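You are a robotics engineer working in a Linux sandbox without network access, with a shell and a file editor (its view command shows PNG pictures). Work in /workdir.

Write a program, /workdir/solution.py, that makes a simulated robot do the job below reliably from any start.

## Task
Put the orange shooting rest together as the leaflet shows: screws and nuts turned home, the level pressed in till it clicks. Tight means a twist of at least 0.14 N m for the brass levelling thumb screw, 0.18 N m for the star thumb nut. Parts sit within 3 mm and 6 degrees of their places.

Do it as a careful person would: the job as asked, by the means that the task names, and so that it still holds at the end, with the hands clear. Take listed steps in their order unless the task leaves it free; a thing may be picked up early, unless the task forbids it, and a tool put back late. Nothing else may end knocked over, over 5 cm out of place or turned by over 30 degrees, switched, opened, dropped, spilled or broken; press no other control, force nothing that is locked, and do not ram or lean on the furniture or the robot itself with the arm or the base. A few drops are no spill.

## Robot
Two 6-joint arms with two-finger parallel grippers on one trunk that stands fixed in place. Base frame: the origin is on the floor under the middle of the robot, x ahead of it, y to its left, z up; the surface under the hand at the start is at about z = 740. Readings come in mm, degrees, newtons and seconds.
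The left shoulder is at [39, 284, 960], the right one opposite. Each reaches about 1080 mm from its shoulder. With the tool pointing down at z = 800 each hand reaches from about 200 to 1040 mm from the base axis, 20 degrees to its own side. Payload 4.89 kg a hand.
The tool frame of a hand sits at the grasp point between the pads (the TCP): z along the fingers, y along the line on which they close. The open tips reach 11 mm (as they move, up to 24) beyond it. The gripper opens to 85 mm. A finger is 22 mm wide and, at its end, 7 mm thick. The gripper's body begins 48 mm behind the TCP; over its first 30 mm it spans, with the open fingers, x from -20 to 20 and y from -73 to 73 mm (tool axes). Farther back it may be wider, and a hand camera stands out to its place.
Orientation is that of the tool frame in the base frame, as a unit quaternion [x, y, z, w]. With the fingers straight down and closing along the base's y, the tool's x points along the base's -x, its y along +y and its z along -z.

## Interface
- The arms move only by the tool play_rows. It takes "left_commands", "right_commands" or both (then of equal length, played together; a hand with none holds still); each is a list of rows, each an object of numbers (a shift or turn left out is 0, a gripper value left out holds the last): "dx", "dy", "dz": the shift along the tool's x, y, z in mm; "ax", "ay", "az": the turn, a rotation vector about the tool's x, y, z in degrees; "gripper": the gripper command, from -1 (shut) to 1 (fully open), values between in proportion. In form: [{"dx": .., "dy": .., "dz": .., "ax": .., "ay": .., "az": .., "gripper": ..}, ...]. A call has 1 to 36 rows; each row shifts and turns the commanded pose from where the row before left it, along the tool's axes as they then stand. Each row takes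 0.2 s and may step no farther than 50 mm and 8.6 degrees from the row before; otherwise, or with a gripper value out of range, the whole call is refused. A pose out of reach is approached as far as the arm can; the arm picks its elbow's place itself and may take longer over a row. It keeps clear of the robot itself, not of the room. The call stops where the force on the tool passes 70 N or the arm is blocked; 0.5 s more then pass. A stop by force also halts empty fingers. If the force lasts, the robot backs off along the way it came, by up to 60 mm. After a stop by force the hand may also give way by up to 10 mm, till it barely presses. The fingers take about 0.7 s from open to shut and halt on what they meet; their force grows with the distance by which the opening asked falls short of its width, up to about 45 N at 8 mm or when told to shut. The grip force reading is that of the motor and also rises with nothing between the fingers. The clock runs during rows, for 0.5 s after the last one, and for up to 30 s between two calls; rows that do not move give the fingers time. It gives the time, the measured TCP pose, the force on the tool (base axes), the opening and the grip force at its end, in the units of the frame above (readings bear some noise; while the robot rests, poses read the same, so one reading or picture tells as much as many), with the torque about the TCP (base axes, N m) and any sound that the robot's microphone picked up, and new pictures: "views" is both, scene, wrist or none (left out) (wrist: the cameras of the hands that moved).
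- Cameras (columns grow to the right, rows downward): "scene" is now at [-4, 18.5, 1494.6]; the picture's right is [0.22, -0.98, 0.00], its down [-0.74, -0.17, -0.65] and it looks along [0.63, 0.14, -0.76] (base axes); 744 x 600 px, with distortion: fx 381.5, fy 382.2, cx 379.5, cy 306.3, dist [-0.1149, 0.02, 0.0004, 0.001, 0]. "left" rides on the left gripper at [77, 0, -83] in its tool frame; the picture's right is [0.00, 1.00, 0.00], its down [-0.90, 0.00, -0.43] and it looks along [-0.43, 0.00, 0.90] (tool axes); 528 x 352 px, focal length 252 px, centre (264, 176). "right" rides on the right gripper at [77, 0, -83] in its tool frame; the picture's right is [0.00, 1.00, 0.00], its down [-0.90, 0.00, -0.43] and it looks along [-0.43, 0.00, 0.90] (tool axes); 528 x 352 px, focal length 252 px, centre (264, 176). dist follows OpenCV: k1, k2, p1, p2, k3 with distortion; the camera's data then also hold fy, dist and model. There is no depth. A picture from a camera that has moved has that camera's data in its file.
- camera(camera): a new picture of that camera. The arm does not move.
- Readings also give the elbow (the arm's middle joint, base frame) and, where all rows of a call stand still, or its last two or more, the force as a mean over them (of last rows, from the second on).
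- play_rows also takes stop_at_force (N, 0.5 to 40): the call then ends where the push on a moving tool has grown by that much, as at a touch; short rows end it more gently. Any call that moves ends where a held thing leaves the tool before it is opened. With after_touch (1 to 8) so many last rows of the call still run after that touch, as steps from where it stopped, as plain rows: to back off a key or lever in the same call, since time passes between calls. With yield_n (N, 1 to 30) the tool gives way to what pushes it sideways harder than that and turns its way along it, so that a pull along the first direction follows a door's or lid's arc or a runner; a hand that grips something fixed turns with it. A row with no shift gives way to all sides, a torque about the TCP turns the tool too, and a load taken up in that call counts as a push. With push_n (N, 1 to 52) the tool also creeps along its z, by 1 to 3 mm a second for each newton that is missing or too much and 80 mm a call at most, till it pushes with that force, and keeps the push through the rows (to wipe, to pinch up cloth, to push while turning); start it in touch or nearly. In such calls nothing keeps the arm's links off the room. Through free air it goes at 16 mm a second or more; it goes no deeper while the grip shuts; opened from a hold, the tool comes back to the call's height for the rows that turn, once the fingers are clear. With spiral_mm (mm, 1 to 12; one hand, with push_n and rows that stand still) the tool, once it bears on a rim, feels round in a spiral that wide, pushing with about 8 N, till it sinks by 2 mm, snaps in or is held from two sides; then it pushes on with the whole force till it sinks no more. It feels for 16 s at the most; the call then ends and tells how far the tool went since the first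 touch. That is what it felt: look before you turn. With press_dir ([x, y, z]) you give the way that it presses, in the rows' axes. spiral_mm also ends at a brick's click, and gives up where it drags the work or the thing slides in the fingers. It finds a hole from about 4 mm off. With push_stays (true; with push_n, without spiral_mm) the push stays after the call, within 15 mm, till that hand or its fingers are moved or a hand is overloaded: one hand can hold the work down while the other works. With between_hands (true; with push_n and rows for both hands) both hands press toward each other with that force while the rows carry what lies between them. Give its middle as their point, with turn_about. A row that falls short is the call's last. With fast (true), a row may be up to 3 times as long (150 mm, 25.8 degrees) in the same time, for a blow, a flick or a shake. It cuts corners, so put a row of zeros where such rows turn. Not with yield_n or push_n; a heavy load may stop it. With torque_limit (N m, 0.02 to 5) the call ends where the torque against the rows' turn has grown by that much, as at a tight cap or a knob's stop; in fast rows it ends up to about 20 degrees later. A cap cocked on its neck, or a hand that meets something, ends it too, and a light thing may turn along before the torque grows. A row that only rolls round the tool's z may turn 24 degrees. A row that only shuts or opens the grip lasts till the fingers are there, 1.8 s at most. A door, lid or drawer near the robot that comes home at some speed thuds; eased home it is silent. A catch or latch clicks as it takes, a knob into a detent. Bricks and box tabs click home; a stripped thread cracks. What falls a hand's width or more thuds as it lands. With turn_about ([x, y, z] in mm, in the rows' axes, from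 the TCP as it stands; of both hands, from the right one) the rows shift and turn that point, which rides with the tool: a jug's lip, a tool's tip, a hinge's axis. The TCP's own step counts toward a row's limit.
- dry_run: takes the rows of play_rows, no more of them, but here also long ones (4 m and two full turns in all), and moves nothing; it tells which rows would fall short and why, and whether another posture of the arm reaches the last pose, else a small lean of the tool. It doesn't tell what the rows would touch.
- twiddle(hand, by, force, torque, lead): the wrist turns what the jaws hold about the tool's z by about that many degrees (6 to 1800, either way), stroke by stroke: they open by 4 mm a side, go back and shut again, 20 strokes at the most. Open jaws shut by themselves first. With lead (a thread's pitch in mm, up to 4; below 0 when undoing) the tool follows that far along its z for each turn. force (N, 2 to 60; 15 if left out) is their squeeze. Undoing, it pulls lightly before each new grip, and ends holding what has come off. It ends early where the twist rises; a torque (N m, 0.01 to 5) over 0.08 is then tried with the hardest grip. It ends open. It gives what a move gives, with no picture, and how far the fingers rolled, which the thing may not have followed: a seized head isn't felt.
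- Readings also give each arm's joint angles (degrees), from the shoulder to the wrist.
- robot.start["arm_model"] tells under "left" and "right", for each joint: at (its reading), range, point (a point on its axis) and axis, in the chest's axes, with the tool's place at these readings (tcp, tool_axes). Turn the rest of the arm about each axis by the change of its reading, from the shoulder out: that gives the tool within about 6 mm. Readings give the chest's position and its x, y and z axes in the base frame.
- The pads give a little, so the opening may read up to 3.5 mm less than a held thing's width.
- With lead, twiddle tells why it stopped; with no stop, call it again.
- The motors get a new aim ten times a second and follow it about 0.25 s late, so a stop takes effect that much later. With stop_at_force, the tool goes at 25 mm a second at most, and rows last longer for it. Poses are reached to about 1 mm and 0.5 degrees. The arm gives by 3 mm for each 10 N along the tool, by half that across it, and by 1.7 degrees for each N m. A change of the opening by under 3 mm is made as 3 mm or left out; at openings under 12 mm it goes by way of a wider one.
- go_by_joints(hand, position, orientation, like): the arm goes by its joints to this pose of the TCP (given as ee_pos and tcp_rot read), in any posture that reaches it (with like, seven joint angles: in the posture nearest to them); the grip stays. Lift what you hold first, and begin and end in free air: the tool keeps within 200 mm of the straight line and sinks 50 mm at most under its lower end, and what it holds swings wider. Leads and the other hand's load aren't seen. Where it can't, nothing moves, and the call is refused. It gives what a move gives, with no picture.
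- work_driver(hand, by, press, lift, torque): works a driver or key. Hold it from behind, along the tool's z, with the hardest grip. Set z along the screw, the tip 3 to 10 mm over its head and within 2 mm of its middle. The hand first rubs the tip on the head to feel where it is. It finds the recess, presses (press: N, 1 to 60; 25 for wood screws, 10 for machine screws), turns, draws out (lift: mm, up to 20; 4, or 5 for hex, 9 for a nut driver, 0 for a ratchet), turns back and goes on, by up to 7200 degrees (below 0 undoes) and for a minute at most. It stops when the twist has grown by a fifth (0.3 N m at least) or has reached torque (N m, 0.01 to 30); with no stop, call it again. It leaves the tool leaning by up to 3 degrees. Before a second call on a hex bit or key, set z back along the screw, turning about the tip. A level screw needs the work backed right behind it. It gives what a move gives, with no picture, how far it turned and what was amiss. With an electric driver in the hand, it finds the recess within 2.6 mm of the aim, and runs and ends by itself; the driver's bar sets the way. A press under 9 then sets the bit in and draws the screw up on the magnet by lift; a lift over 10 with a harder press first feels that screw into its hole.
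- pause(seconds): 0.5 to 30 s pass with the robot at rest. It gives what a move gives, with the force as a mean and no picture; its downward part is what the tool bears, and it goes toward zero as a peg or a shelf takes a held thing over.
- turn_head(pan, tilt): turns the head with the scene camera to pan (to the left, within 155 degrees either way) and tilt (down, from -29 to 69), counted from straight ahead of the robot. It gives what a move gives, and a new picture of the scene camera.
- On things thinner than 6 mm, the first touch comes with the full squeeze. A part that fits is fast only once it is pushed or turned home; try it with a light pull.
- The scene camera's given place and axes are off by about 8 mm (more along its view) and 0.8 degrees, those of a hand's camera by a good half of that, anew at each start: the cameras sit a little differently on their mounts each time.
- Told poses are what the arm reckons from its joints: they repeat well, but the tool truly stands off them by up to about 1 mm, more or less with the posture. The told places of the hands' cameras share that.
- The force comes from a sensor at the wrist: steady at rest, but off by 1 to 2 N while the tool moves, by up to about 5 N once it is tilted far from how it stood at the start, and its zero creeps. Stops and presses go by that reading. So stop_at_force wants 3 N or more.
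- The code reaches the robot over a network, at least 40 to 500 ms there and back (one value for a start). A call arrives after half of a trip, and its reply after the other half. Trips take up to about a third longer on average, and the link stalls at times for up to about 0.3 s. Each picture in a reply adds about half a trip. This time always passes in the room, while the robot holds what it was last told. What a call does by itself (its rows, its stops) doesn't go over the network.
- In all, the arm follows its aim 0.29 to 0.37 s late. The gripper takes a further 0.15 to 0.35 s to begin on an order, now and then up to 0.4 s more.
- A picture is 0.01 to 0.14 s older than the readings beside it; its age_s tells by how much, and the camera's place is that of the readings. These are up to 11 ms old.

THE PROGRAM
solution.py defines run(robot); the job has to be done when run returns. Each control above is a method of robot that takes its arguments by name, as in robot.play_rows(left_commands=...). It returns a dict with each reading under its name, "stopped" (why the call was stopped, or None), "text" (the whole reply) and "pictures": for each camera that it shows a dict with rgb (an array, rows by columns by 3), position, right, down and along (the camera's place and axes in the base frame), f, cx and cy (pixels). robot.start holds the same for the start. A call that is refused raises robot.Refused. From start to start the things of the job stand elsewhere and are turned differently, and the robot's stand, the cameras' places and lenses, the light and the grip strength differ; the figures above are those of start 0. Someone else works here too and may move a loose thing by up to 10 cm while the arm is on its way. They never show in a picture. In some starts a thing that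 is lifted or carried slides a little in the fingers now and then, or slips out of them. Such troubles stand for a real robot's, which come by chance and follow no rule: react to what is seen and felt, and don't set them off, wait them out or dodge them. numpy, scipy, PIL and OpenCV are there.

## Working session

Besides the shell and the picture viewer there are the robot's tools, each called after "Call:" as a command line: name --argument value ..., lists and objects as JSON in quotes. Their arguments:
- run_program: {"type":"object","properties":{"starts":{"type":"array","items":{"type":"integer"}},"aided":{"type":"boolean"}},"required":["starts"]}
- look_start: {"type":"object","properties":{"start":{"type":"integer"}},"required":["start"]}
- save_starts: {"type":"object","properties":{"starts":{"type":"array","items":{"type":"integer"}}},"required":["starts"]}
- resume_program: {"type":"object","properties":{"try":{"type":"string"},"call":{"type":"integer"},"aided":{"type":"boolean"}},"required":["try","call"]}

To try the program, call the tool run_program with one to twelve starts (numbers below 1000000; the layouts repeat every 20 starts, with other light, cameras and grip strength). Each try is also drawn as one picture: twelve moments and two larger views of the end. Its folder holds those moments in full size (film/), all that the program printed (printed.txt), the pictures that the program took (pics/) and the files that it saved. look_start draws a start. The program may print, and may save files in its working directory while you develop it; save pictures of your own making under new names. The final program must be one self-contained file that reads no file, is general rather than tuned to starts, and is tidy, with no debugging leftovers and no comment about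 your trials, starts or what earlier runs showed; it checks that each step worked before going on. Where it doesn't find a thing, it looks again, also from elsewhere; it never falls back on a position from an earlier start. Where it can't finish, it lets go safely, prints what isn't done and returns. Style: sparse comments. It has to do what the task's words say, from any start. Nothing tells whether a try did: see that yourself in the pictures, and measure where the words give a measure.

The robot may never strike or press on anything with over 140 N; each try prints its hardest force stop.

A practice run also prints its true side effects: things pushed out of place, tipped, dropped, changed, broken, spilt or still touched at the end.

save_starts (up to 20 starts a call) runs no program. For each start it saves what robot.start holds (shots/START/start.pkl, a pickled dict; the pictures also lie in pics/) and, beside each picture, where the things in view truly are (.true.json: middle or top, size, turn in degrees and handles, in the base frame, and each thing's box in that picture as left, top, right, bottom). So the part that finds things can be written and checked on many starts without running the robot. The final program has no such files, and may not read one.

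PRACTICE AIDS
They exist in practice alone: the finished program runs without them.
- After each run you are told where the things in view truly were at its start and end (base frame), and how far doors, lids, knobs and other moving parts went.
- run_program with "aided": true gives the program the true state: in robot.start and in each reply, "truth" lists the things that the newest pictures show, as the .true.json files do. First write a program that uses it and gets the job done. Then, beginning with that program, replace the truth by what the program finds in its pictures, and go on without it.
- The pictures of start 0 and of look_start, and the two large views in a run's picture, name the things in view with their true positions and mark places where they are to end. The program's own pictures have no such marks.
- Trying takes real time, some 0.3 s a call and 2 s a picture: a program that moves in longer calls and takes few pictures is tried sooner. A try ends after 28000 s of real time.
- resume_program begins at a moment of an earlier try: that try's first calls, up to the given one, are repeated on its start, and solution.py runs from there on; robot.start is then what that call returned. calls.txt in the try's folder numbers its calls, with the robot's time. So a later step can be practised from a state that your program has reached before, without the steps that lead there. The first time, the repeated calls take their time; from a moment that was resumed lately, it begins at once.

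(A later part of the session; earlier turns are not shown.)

```bash
cd /workdir && cat build.sh && wc -l src/*.py && cat dev/wrap.py && ls dev && ls | head -50
```

```text
#!/bin/bash
# dev build: ./build.sh [LAST]
cd /workdir; (echo "import os; os.environ['OMP_NUM_THREADS']=os.environ['OPENBLAS_NUM_THREADS']='1'"; cat src/[a-z]_*.py dev/wrap.py; echo "FIRST=${1:-0}; LAST=${2:-99}"; [ -n "$3" ] && cat $3) > solution.py; python -m py_compile solution.py && echo built
   271 src/a_geom.py
   306 src/b_models.py
   384 src/c_vision.py
   272 src/d_arm.py
   226 src/e_plan.py
   200 src/f_look.py
   449 src/g_job.py
  2108 total


# ================= dev wrapper
import pickle,os,time,glob,traceback,copy
np.set_printoptions(precision=1,suppress=True,linewidth=200)
CALLS=open('calls.pkl','wb'); LOG=open('log.txt','w',buffering=1); os.makedirs('dbg',exist_ok=True); os.makedirs('ck',exist_ok=True)
class Spy:
    Refused=Exception
    def __init__(s,r): s.r=r; s.start=r.start; s.n=0; s.t=r.start['time']; s.truth=r.start.get('truth'); s.Refused=r.Refused; s.pics=0
    def __getattr__(s,name):
        f=getattr(s.r,name)
        def call(**k):
            try: r=f(**k)
            except s.r.Refused as e: log('REFUSED',name,e); raise
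            s.n+=1; s.t=r.get('time',s.t)
            if r.get('truth'): s.truth=r['truth']
            pickle.dump((s.n,name,k,{a:b for a,b in r.items() if a not in('pictures',)},[(a.aim,a.hold if a.held else None) for a in JOB.arms]),CALLS); CALLS.flush()
            if name=='camera': s.pics+=1; return r
            h='left' if 'left_commands' in k or k.get('hand')=='left' else 'right'
            rows=k.get(h+'_commands',[]); o={a:(np.round(b,2).tolist() if isinstance(b,list) else b) for a,b in k.items() if 'commands' not in a}
            extra=' | '.join(l for l in r['text'].split('\n') if l.strip() and not re.match(r'(time|left_|right_|chest|head|truth|\w+ joints allow|stops so far)',l))
            extra=re.sub(r'stopped in row (\d+) \(\w+ hand\):',r'STOP\1',extra).replace('the force on the tool changed by as much as was asked','touch'); extra=re.sub(r'; the commanded pose[^|]*','',extra)
            if o.get('stop_at_force') and not r['stopped']: return r
            if o or r['stopped'] or extra or "'gripper': -1" in str(rows):
                log('   .',name[:4],h[0],len(rows),o or '',np.array(r[h+'_ee_pos']),'F',np.array(r[h+'_wrist_force']),'gap',r[h+'_finger_gap'],extra[:330])
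            return r
        return call
SPY=None; JOB=None
def log(*a): print('%d %.0f'%(SPY.n,SPY.t),*a,file=LOG)
def overlay(v,items,centre,k=2,box=(360,300)):
    im=cv2.resize((255*np.clip(v.image[:,:,::-1],0,1)**1.5).astype(np.uint8),None,fx=k,fy=k,interpolation=cv2.INTER_CUBIC)
    for sh,T in items:
        P,uv=v.outline(sh,T)[:2]
        for p,s in zip((uv+.5)*k-.5,v.sees(P)):
            if 0<p[0]<im.shape[1] and 0<p[1]<im.shape[0]: cv2.circle(im,(int(round(p[0])),int(round(p[1]))),1,(0,255,0) if s else (255,0,255),-1)
    c=np.clip(v.project(np.array(centre,float))[0]*k,0,v.size*k-1)
    return np.ascontiguousarray(cv2.getRectSubPix(im,box,tuple(map(float,c)))[::-1,::-1])
def shot(tag,v,sh,T,c=None):
    im=overlay(v,[(sh,T)],apply(T,sh.centre) if c is None else c,2 if sh.radius<45 or c is not None else 1)
    cv2.putText(im,'%d %s'%(SPY.n,tag),(3,14),0,0.5,(0,255,255),1)
    n=len(os.listdir('dbg')); cv2.imwrite('dbg/%04d_%03d_%s.jpg'%(SPY.n,n,tag.replace(' ','_')),im)
NAME=dict(base='xx',holders='xx',screw='levelling',level='spirit',ring='thrust ring',wheel='height wheel',column='column',cradle='cradle',jaw='jaw',washer='washer',nut='thumb nut',bag='bag',pin='stop pin')
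def truth_of(part,T):
    k=part.kind; c=apply(T,(k.shape.corners.min(0)+k.shape.corners.max(0))/2)
    ts=[t for t in SPY.truth or [] if NAME[part.name] in t['name']]
    if not ts: return ''
    t=min(ts,key=lambda t:norm(c-t['centre'])); return 'true d%s tilt %d/%.0f yaw %d'%(c-t['centre'],t['tilt'],angle(T[:3,2],Z),t['yaw'])
def brief(T):
    L=inv(JOB.world.bench)@T; return '%s tilt %.0f yaw %.0f'%(L[:3,3],angle(L[:3,2],Z),np.degrees(np.arctan2(L[1,0],L[0,0])))
def delta(T,E,frame):
    D=inv(frame)@T@inv(E)@frame; return '%s %s'%(D[:3,3],rotvec(D))
def trace(what,*a):
    if what=='reach':
        p,v,T,q=a; log('reach',p.name,'q %.2f'%q,T[:3,3]-p.pose[:3,3],truth_of(p,T)); shot('reach '+p.name,v,p.kind.shape,T)
    elif what=='hold':
        p,v,s,f,E,fr=a; log('still',p.name,'q %.2f'%s[2],delta(s[0],E,fr),truth_of(p,s[0])); shot('still '+p.name,v,p.kind.shape,s[0])
        if f[2]>s[2]+.05: log('SLID?',p.name,'q %.2f'%f[2],delta(f[0],E,fr),truth_of(p,f[0])); shot('slid '+p.name,v,p.kind.shape,f[0])
    elif what=='guide':
        sh,v,T,q,E,fr=a; log(what,delta(T,E,fr),'q %.2f'%q if q else ''); shot(what,v,sh,T,fr[:3,3]+(0,0,15))
    elif what=='move':
        m,o=a; log('MOVE',m.part.name,m.arm.name,'w %.0f lean %d'%(m.grip.width,m.grip.lean),'tilt %.0f>%.0f'%(angle(m.take[:3,2],-Z),angle(m.leave[:3,2],-Z)),'from',brief(m.part.pose),'to',brief(m.place.pose),'BLOCKED by '+o.name if o else ''); pickle.dump((m.arm.name,m.part.name,m.take,m.leave,m.grip.width,JOB.world.bench,[(p.name,p.pose,p.fast) for p in JOB.world.parts]),open('ck/move%04d.pk'%SPY.n,'wb'))
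    elif what=='seated':
        p,pl=a; log('SEATED',p.name,brief(p.pose),'misfit %.1f %.1f'%p.kind.misfit(p.pose,pl.pose),(inv(pl.pose)@p.pose)[:3,3],truth_of(p,p.pose))
    elif what=='kept':
        p,V,k,n=a; log('  study',p.name,'kept %.0f %.2f'%k[1:],brief(k[0]),'| anew %.0f %.2f'%n[1:],brief(n[0]),truth_of(p,k[0]))
    elif what=='trouble': log('TROUBLE',*a)
    else: log(what,*[round(x,1) if isinstance(x,float) else x for x in a])
_rec=recognise
def recognise(kind,views,centre,span,world,thorough=True):
    T,e,q=_rec(kind,views,centre,span,world,thorough); near=min(norm(v.eye-centre) for v in views)<260
    if near:
        for v in views: shot('rec %s %.2f'%(kind.name,q),v,kind.shape,T)
    return T,e,q
def save(job,i):
    W=job.world
    st=dict(i=i,n=SPY.n,t=SPY.t,bench=W.bench,parts=[(p.name,p.pose,p.fast) for p in W.parts],arms=[(a.mount,a.bias,a.grey,a.aim) for a in job.arms],key=[a.reply[a.name+'_ee_pos'] for a in job.arms])
    pickle.dump(st,open('ck/%04d.pkl'%SPY.n,'wb')); log('=== checkpoint step',i,'call',SPY.n,'pics',SPY.pics,'cpu %.0f'%time.process_time())
def restore(job):
    r=job.robot.start; best=None
    for f in glob.glob('/workdir/runs/*/ck/*.pkl'):
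        st=pickle.load(open(f,'rb')); d=abs(st['t']-r['time'])*.05+sum(norm(np.subtract(k,r[a.name+'_ee_pos'])) for k,a in zip(st['key'],job.arms))
        if best is None or d<best[0]: best=d,st,f
    d,st,f=best; SPY.n=st['n']; log('restored',f,d); job.world.set_bench(st['bench'])
    P=job.world.parts[-len(st['parts']):]
    for p,(n,T,seat) in zip(P,st['parts']): p.put(T); p.fast=seat
    for p in P:
        if p.fast and p.name not in('base','holders'): job.world.named([s[1] for s in STEPS if s[0]==p.name][0])[0].riders.append(p)
    for a,(m,b,g,aim) in zip(job.arms,st['arms']): a.mount,a.bias,a.grey=m,b,g; a.note(r); a.aim=aim
    return st['i']
TEST=None
def run(robot):
    global SPY,JOB
    SPY=Spy(robot); job=JOB=Job(SPY)
    try:
        if robot.start['time']>1: first=restore(job)
        else:
            job.lookout.set_up(); first=FIRST
            log('bench',job.world.bench[:3,3],*[np.r_[a.mount[:3,3],rotvec(a.mount),a.bias] for a in job.arms])
        if TEST: TEST(job)
        for i,step in enumerate(job.seats):
            if first<=i<LAST:
                save(job,i); job.fit(*step)
        save(job,min(LAST,16))
    except Exception: log(traceback.format_exc()[-1500:]); print('FAILED')
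    job.withdraw()
base.py
cal.pkl
calls.py
data.py
dbg.py
e1.py
e2.py
e3.py
e4.py
e5.py
e6.py
fits.pkl
hs.py
lg.sh
lib.py
m1.py
m2.pkl
m2.py
m3.py
m4.pkl
m4.py
m5.pkl
m5.py
m6.py
measure.py
mont.py
moved.py
off.py
p1.py
p2.py
p3.py
p4.py
p5.py
p6.py
p7.py
q1.py
q2.py
q3.py
r1.py
r2.py
r3.py
r4.py
r5.py
r6.py
r7.py
slides.py
sub.py
sum.sh
t1.py
t2.py
t3.py
t4.py
t5.py
t6.py
t7.py
t8.py
t9.py
tones.pkl
tr.py
tw.py
wrap.py
x1.py
x2.py
x3.py
__pycache__
build.sh
dev
pics
runs
shots
solution.py
src
start0
```

```bash
cd /workdir && cat src/g_job.py
```

```text
# ---------------------------------------------------------------- the job

STUDS = [shift(0, 68 * side) @ turn(Z, -90 * side) for side in (1, -1)]
# The leaflet's steps: the part, what it goes on, its seats there, and how high above them it enters and is let go.
STEPS = [
    ('screw', 'base', [shift(x, y, 1) for x, y in FEET], 25, 7.5),
    ('level', 'base', [shift(LEVEL_X, 0, 36)], 7.5, 2.5),
    ('ring', 'base', [shift(z=HUB_TOP)], 16, 4),
    ('wheel', 'base', [shift(z=60)], 12, 0),
    ('column', 'base', [shift(z=24)], 48, 0),
    ('cradle', 'column', [shift(z=63.7)], 30, 0),
    ('jaw', 'cradle', [shift(z=38) @ stud for stud in STUDS], 20, 0),
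    ('washer', 'cradle', [shift(z=41.4) @ stud for stud in STUDS], 16.6, 5.6),
    ('nut', 'cradle', [shift(z=44.4) @ stud for stud in STUDS], 13.6, 5.5),
    ('bag', 'cradle', [shift(z=38) @ turn(Z, 90)], 28, 0),
    ('pin', 'cradle', [shift(75.8, 0, 36.7)], 19, 0),
]
# The pitch of each thread, the twist in N m to which it is turned home, and the degrees turned between checks.
THREADS = {'screw': (1.25, 0.2, 720), 'nut': (1.0, 0.25, 240)}


class Job:
    def __init__(self, robot):
        self.robot, self.world = robot, World()
        self.arms = [Arm(robot, name, self.world) for name in ('left', 'right')]
        self.lookout = Lookout(robot, self.world, self.arms)
        self.seats = [(name, Place(local, self.world.named(parent)[0], depth, drop, turned=name == 'nut'))
                      for name, parent, places, depth, drop in STEPS for local in places]

    def reach(self, move):
        """Brings the open fingers round the part, after a last look that it is still there."""
        arm, part, shape = self.lookout.use(move.arm), move.part, move.part.kind.shape
        arm.failures.append(move.take)
        arm.open(move.grip.opening)
        arm.travel(move.take @ shift(z=-BACK))
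        view = arm.look().expect(self.world.solids([part]))
        pose, _, quality = best_fit(shape, [part.pose], [view], spread=(3, 3, 0.5, 1, 1, 2))
        trace('reach', part, view, pose, quality)
        if quality < 0.2 or part.kind.misfit(pose, part.pose)[0] > 3:
            raise Trouble('the %s is not where it was' % part.name)
        tilt = 0.05 if move.place.turned and move.take is move.leave else 1
        pose = refine(shape, part.pose, part.views + [view], spread=(1, 1, 1, tilt, tilt, 2), reaches=(3, 2))
        pose = self.world.settled(part.kind, pose)
        tool = pose @ inv(part.pose) @ move.take
        part.put(pose)
        arm.settle(tool @ shift(z=5 - BACK))
        if not arm.feel(tool[:3, 2], [3] * 6 + [2] * 7 + [1] * 8):
            arm.settle(tool)
        elif (tool[:3, 3] - arm.pose[:3, 3]) @ tool[:3, 2] < 3:
            arm.line(arm.pose @ shift(z=-0.7))
        else:
            arm.line(tool @ shift(z=-BACK))
            raise Trouble('the fingers met something on the way to the %s' % part.name)
        if move.grip.flat:
            arm.open(move.grip.width + 5)
            arm.feel(tool[:3, 2], [0.5] * 9)
        arm.held, arm.hold, arm.grip = part, inv(arm.pose) @ part.pose, move.grip

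    def take(self, move):
        arm, part, width = move.arm, move.part, move.grip.width
        self.reach(move)
        rise = lift_height(part, part.pose, self.world, 8)
        if width > 12 and not move.grip.flat:
            arm.open(width + 3)
        arm.open(0)
        if not max(width - 4, width / 3) < arm.gap < width + 3:
            self.let_go(arm)
            raise Trouble('the fingers missed the %s' % part.name)
        if arm.feel(Z, [1.5] * 4 + [4] * int(rise / 4), 20):
            self.let_go(arm)
            raise Trouble('the %s is stuck' % part.name)
        arm.failures.pop()

    def let_go(self, arm):
        arm.held.put(arm.pose @ arm.hold)
        arm.held = None
        arm.open(arm.grip.opening)
        arm.line(arm.aim @ shift(z=-BACK), 8)

    def check_hold(self, arm, view):
        """Finds how the part now sits between the pads; tells whether it has slid."""
        part, shape = arm.held, arm.held.kind.shape
        view.expect(self.world.solids([part]))
        view.likelihoods['white'] = view.likelihood('steel')
        expected = arm.pose @ arm.hold
        grip = placed(arm.pose, apply(expected, arm.grip.point))
        # One picture doesn't show shifts along its line of sight, so a slide is taken to go downward if it can.
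        sight, fall = [unit(way @ grip[:3, :3] * (1, 0, 1)) for way in (grip[:3, 3] - view.eye, -Z)]
        across, aside = np.cross(Y, sight), np.cross(Y, fall)
        still = best_fit(shape, [expected], [view], spread=(0.1, 0.4, 0.4, 0.5, 0.7, 0.5), frame=grip @ swing(Z, across),
                         reaches=(3, 2, 2))
        slides = [(across, range(-30, 31, 5), -12, 18, 1.5)]
        if angle(sight, fall) > 25:
            slides = [(fall, range(-30, 31, 5), -4.5, 18, 1.5)]
        if 25 < angle(sight, fall) < 55:
            slides.append((aside * np.sign(aside @ sight), [0], 3, 9, 3.5))
        fits = [(still[2] + 0.12, still)]
        for way, turns, first, last, least in slides:
            frame = grip @ swing(Z, way)
            poses = np.array([frame @ turn(Y, a) @ inv(frame) @ expected for a in turns])
            offsets = np.arange(first, last + 0.1, 1.5)[:, None] * frame[:3, 2]
            scores = sweep(shape, poses, offsets, [view], 1.5)
            unturned = shift(*offsets[scores[len(turns) // 2].argmax()]) @ expected
            for start, play in [(unturned, 0.3)] + [(T, 4) for T in leaders(poses, offsets, scores, len(turns) // 3)]:
                fit = best_fit(shape, [start], [view], spread=(0.2, 0.4, 3, 1, play, 1), frame=frame, reaches=(4, 3, 2, 2))
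                distance, turned = part.kind.misfit(fit[0], still[0])
                if (distance > least or turned > 6) and fit[2] > 0.25 and fit[1] > still[1]:
                    fits.append((fit[2] - max(0, turned - 3) / 70, fit))
        best = max(fits, key=lambda fit: fit[0])[1]
        trace('hold', part, view, still, best, expected, grip)
        arm.hold = inv(arm.pose) @ best[0]
        part.put(best[0])
        return best is not still

    def align(self, place, views):
        """Corrects the pose of what a place belongs to."""
        world, frame = self.world, shift(*place.pose[:3, 3])
        views = [view.expect(world.solids()) for view in views]
        guides = [(world.holders if place.parent is world.holders else world.base, 0.05)]
        if place.parent.name == 'cradle':
            guides.append((place.parent, 0.4))
        for part, tilt in guides:
            spread = 1.5, 1.5, 0.3, tilt, tilt, 0.6
            pose = refine(part.kind.shape, part.pose, views, spread, frame, (6, 4, 3, 2, 2), part.load)
            trace('guide', part.kind.shape, views[-1], pose, 0, part.pose, frame)
            part.put(pose)

    def rethink(self, arm, places):
        """The best of these places for the part as it is held now, and the tool's pose there."""
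        grip = copy.copy(arm.grip)
        grip.pose = inv(arm.hold)
        grip.axial = grip.axial and angle(grip.pose[:3, 2], -Z) < 6 and norm(grip.pose[:2, 3]) < 4
        best = min((Reach([arm], arm.held, place, self.world, [grip]) for place in places),
                   key=lambda r: r.costs.min() + r.place.price)
        if best.costs.min() >= BLOCKED:
            raise Trouble('the %s cannot be put there as it is held' % arm.held.name)
        return best.place, best.tools[0, 0]

    def leave(self, arm, place, tool, checked=True):
        """Carries the held part to a place and lowers it into it, by feel."""
        part = arm.held

        def above(height):
            return shift(z=height) @ part.kind.nearest(place.pose, tool @ arm.hold) @ inv(arm.hold)

        arm.failures.append(tool)
        hover = max(place.depth + 8, lift_height(part, place.pose, self.world, 6))
        arm.travel(above(hover))
        for _ in range(3 * checked):
            view = arm.look()
            if not self.check_hold(arm, view):
                break
            arm.failures.pop()
            tool = self.rethink(arm, [place])[1]
            arm.failures.append(tool)
            arm.feel(Z, [3] * 3)
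            arm.travel(above(hover))
        if place.parent and checked:
            self.align(place, [view])
        arm.settle(above(place.depth + 3))
        arm.feel(-Z, [0.7] * 9 + [1.2] * int(place.depth / 1.2 + 10))
        trace('height', arm.height_over(place), place.drop, place.depth)
        rim = max(place.depth - 7, place.drop + 2.5) if place.depth else np.inf
        if arm.height_over(place) > rim:
            arm.push(8, 6)
            trace('height', arm.height_over(place))
        if arm.height_over(place) > rim:
            arm.push(8, spiral_mm=4)
            trace('height', arm.height_over(place))
        if place.depth and place.drop + 2.5 < arm.height_over(place) < rim:
            arm.push(7, 8, yield_n=2)
            trace('height', arm.height_over(place))
        if place.depth and not -7 < arm.height_over(place) <= rim:
            arm.line(shift(z=hover - arm.height_over(place)) @ arm.pose, 5)
            raise Trouble('the %s did not go in' % part.name)
        arm.failures.pop()

    def recover(self):
        """Leaves both hands empty; a part that is still held is set down."""
        for arm, attempt in itertools.product(self.arms, range(3)):
            try:
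                if arm.held:
                    part = arm.held
                    part.put(arm.pose @ arm.hold)
                    spot = free_spots(part, self.world, [part.centre])[0]
                    places = headings(part.kind, part.pose, spot, 9)
                    if attempt == 0:
                        places += stopovers(part, self.world, part.centre)
                    if attempt < 2:
                        self.leave(arm, *self.rethink(arm, places), checked=False)
                    else:
                        arm.feel(-Z, [2] * 150)
                    self.let_go(arm)
            except Trouble as trouble:
                trace('trouble', trouble)

    def in_the_way(self, move):
        for other in self.world.parts:
            if other is not move.part and not other.fast and other.solids:
                ends = (move.take, False), (move.leave, move.place.turned)
                if min(hand_room(move.arm, tool[None], move.grip, 40, turned, other.solids) for tool, turned in ends) < 2:
                    return other
        return None

    def clear_for(self, move, waiting):
        """Puts aside a loose part that hinders the move; tells whether there was one."""
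        other = self.in_the_way(move)
        trace('move', move, other)
        if other is None or other in waiting:
            return False
        if not other.views:
            self.lookout.find(other)
        if self.in_the_way(move) is other:
            places = [p for p in stopovers(other, self.world, other.centre) if norm(p.pose[:3, 3] - other.pose[:3, 3]) > 40]
            self.bring(other, places, [*waiting, move.part])
        return True

    def touch(self, arm, tool):
        """Lowers the shut finger tips to a little past this pose; tells whether they met something."""
        self.lookout.use(arm).open(0)
        arm.failures.append(tool)
        arm.travel(shift(z=12) @ tool)
        arm.failures.pop()
        arm.settle(shift(z=5) @ tool)
        return arm.feel(-Z, [0.5] * 15, 3.5)

    def drag(self, part):
        arm, tool, way = plan_drag(self.arms, part, self.world)
        trace('drag', part.name, arm.name, way, angle(tool[:3, 2], -Z))
        if self.touch(arm, tool):
            arm.push(6, int(norm(way) / 3), way)
        else:
            arm.line(shift(*way) @ arm.aim, 3, stop_at_force=15)
        part.put(shift(*(arm.pose - tool)[:2, 3]) @ part.pose)
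        arm.line(shift(z=16) @ arm.aim, 4)

    def bring(self, part, goals, waiting=()):
        """Brings the part to one of the goals, with new grips on the way if need be. It ends still held."""
        for _ in range(8):
            if not part.views:
                self.lookout.find(part)
            try:
                move = plan(self.arms, part, goals, self.world)
            except NoGrip:
                self.drag(part)
                continue
            if not self.clear_for(move, waiting):
                self.take(move)
                self.leave(move.arm, move.place, move.leave)
                if move.place in goals and not waiting:
                    return move.arm
                self.let_go(move.arm)
                if move.place in goals:
                    return None
        raise Trouble('the %s could not be brought to its place' % part.name)

    def grip_axially(self, part, seat):
        """Gets the fingers round a part that stands in its seat, ready to turn it."""
        views = part.views
        part.put(placed(seat.pose, part.centre) @ shift(*-part.kind.shape.centre))
        part.views = views
        for _ in range(5):
            reach = Reach(self.arms, part, Place(part.pose, turned=True), self.world)
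            move = Move(reach, reach)
            move.leave = move.take
            if not self.clear_for(move, ()):
                self.reach(move)
                move.arm.failures.pop()
                return move.arm
        raise Trouble('there is no room to turn the %s' % part.name)

    def turn_home(self, arm, seat):
        """Turns the part down its thread, keeping the fingers where they belong; tells whether it got tight."""
        part = arm.held
        pitch, torque, stint = THREADS[part.name]
        home = apply(seat.pose, arm.grip.pose[:3, 3]) + 1.5 * Z
        travel = np.clip(arm.height_over(seat), 0, seat.drop + 1)
        rolled, tight, undone = 0, False, False
        while not tight and rolled < 360 * (seat.drop / pitch + 4):
            reply = arm.twiddle(by=stint, force=20, torque=torque, lead=pitch)
            if arm.gap < arm.grip.width - 5:
                arm.lose()
            rolled += max(reply['fingers rolled'], 120)
            left = max(0, travel - pitch * rolled / 360)
            astray = home + left * Z - arm.pose[:3, 3]
            # Fingers that have sunk too low may have caught on something else.
            tight = 'torque asked' in (reply['stopped'] or '') and astray[2] < 2.5
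            if tight and left > 3 and not undone:
                arm.twiddle(by=-min(rolled + 240, 1800), force=45, lead=-pitch)
                rolled, tight, undone = 0, False, True
            elif not tight and (abs(astray[2]) > 1.5 or norm(astray[:2]) > 2.5):
                arm.line(shift(*astray * (0.6, 0.6, 1)) @ arm.pose)
        arm.hold = inv(arm.pose) @ seat.pose
        self.let_go(arm)
        trace('turned', rolled, travel, tight)
        return tight

    def wedge_home(self, arm, seat):
        """Pushes the held bag down between the jaws, and away from a rail that it lands on."""
        across = seat.pose[:3, 1]
        for force in (20, 30, 40):
            unloaded = arm.torque
            arm.push(force, 10)
            trace('height', arm.height_over(seat))
            if arm.height_over(seat) < 1.5:
                return
            borne = 1000 * np.cross(Z, arm.torque - unloaded) @ across / force
            arm.line(shift(z=2.5) @ arm.pose)
            arm.line(shift(*-across * np.clip(borne / 12, -1.5, 1.5)) @ arm.aim)
        arm.push(20, 6)

    def square_up(self, arm, seat):
        """Takes the seated pin to the base's middle line, which turns the cradle straight within its play."""
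        base, cradle = self.world.base, seat.parent
        ahead, aside = (inv(base.pose) @ seat.pose)[:2, 3]
        trace('square', aside)
        if abs(aside) > 1:
            arm.line(shift(z=0.7) @ arm.pose)
            arm.feel(-np.sign(aside) * base.pose[:3, 1], [abs(aside) / 6] * 6, 6)
            cradle.put(base.pose @ turn(Z, -np.degrees(aside / ahead)) @ inv(base.pose) @ cradle.pose)

    def clicked(self):
        return any('snap' in sound or 'click' in sound for arm in self.arms for sound in arm.sounds)

    def press_home(self, arm):
        for force in (35, 50):
            if not self.clicked():
                arm.push(force, 10)

    def poke_home(self, part):
        """Presses on a part that stands in its seat with the tips of the shut fingers."""
        choice = first_clear(self.arms, fingertip_poses(part, (0, 15)), (-3 * Z, 12 * Z), self.world.solids([part]))
        if not choice:
            raise Trouble('there is no room to press on the %s' % part.name)
        arm, tool = choice
        self.touch(arm, tool)
        self.press_home(arm)
        arm.line(shift(z=20) @ arm.aim, 5)
        part.views = []

    def sits(self, part, seat, slack=0.0, unmoved=SEEN):
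        """Whether the part is seen to sit in its seat, or no more than `slack` above it."""
        if not part.views:
            self.lookout.find(part, unmoved=unmoved)
            if norm(part.pose[:3, 3] - seat.pose[:3, 3]) < 30:
                self.align(seat, part.views)
                for view in part.views:
                    view.expect(self.world.solids([part]))
                trace('seated', part, seat)
        raised = shift(z=np.clip(part.pose[2, 3] - seat.pose[2, 3], -3, slack)) @ seat.pose
        if part.name in THREADS:
            off = part.pose[:3, 3] - raised[:3, 3]
            return norm(off[:2]) < 6 and abs(off[2]) < 2.9 and angle(part.pose[:3, 2], raised[:3, 2]) < 9
        distance, turned = part.kind.misfit(part.pose, raised)
        return distance < 2.9 and turned < (9 if slack or part.name == 'washer' else 5.5)

    def choose(self, name, seat):
        """The loose part of this kind that is easiest to bring to the seat."""
        def effort(part):
            if part.pose is None:
                return np.inf
            if norm(part.pose[:3, 3] - seat.pose[:3, 3]) < 30:
                return 0
            try:
                return plan(self.arms, part, [seat], self.world).total
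            except Trouble:
                return 1000

        loose = [p for p in self.world.named(name) if not p.fast]
        return min(loose, key=effort) if len(loose) > 1 else loose[0]

    def attempt(self, part, seat):
        """Tries once to get the part into its seat and fast there; tells whether it is."""
        threaded, clicks = part.name in THREADS, part.name == 'level'
        slack = seat.drop + 2 if threaded or clicks else 0
        if not self.sits(part, seat, slack):
            for arm in self.arms:
                arm.sounds = []
            arm = self.bring(part, [seat])
            if threaded and arm.grip.axial:
                return self.turn_home(arm, seat) and self.sits(part, seat, unmoved=GLIMPSED)
            if clicks and arm.grip.lean < 40:
                self.press_home(arm)
            if part.name == 'bag':
                self.wedge_home(arm, seat)
            if part.name == 'pin':
                self.square_up(arm, seat)
            self.let_go(arm)
            if not self.sits(part, seat, slack, unmoved=GLIMPSED):
                return False
        if threaded:
            return self.turn_home(self.grip_axially(part, seat), seat) and self.sits(part, seat, unmoved=GLIMPSED)
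        if clicks and not self.clicked():
            self.poke_home(part)
            return self.clicked() and self.sits(part, seat, unmoved=GLIMPSED)
        return True

    def fit(self, name, seat):
        """Does one step of the leaflet."""
        for arm in self.arms:
            arm.failures = []
        losses = 0
        for number in range(12):
            try:
                if number:
                    self.lookout.review()
                part = self.choose(name, seat)
                if self.attempt(part, seat):
                    part.put(part.kind.nearest(part.pose, seat.pose))
                    part.fast = True
                    seat.parent.riders.append(part)
                    return
            except Trouble as trouble:
                trace('trouble', trouble)
                losses += isinstance(trouble, Lost)
                if losses > 1:
                    raise
                self.recover()
                for other in self.world.parts:
                    other.views = []
        raise Trouble('the %s would not go into its place' % name)

    def withdraw(self):
        """Sets down whatever is held and takes both hands clear of the work."""
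        self.recover()
        for arm in self.arms:
            try:
                arm.park()
            except Trouble:
                with contextlib.suppress(Trouble):
                    arm.open(max(arm.gap, 30))
                    arm.feel(Z, [5] * 24, 10)


def run(robot):
    job = Job(robot)
    left = list(job.seats)
    try:
        job.lookout.set_up()
        while left:
            job.fit(*left[0])
            left.pop(0)
        print('The shooting rest is put together.')
    except Trouble as trouble:
        print('Stopped because %s. Not done: %s.' % (trouble, ', '.join(name for name, _ in left)))
    finally:
        job.withdraw()
```

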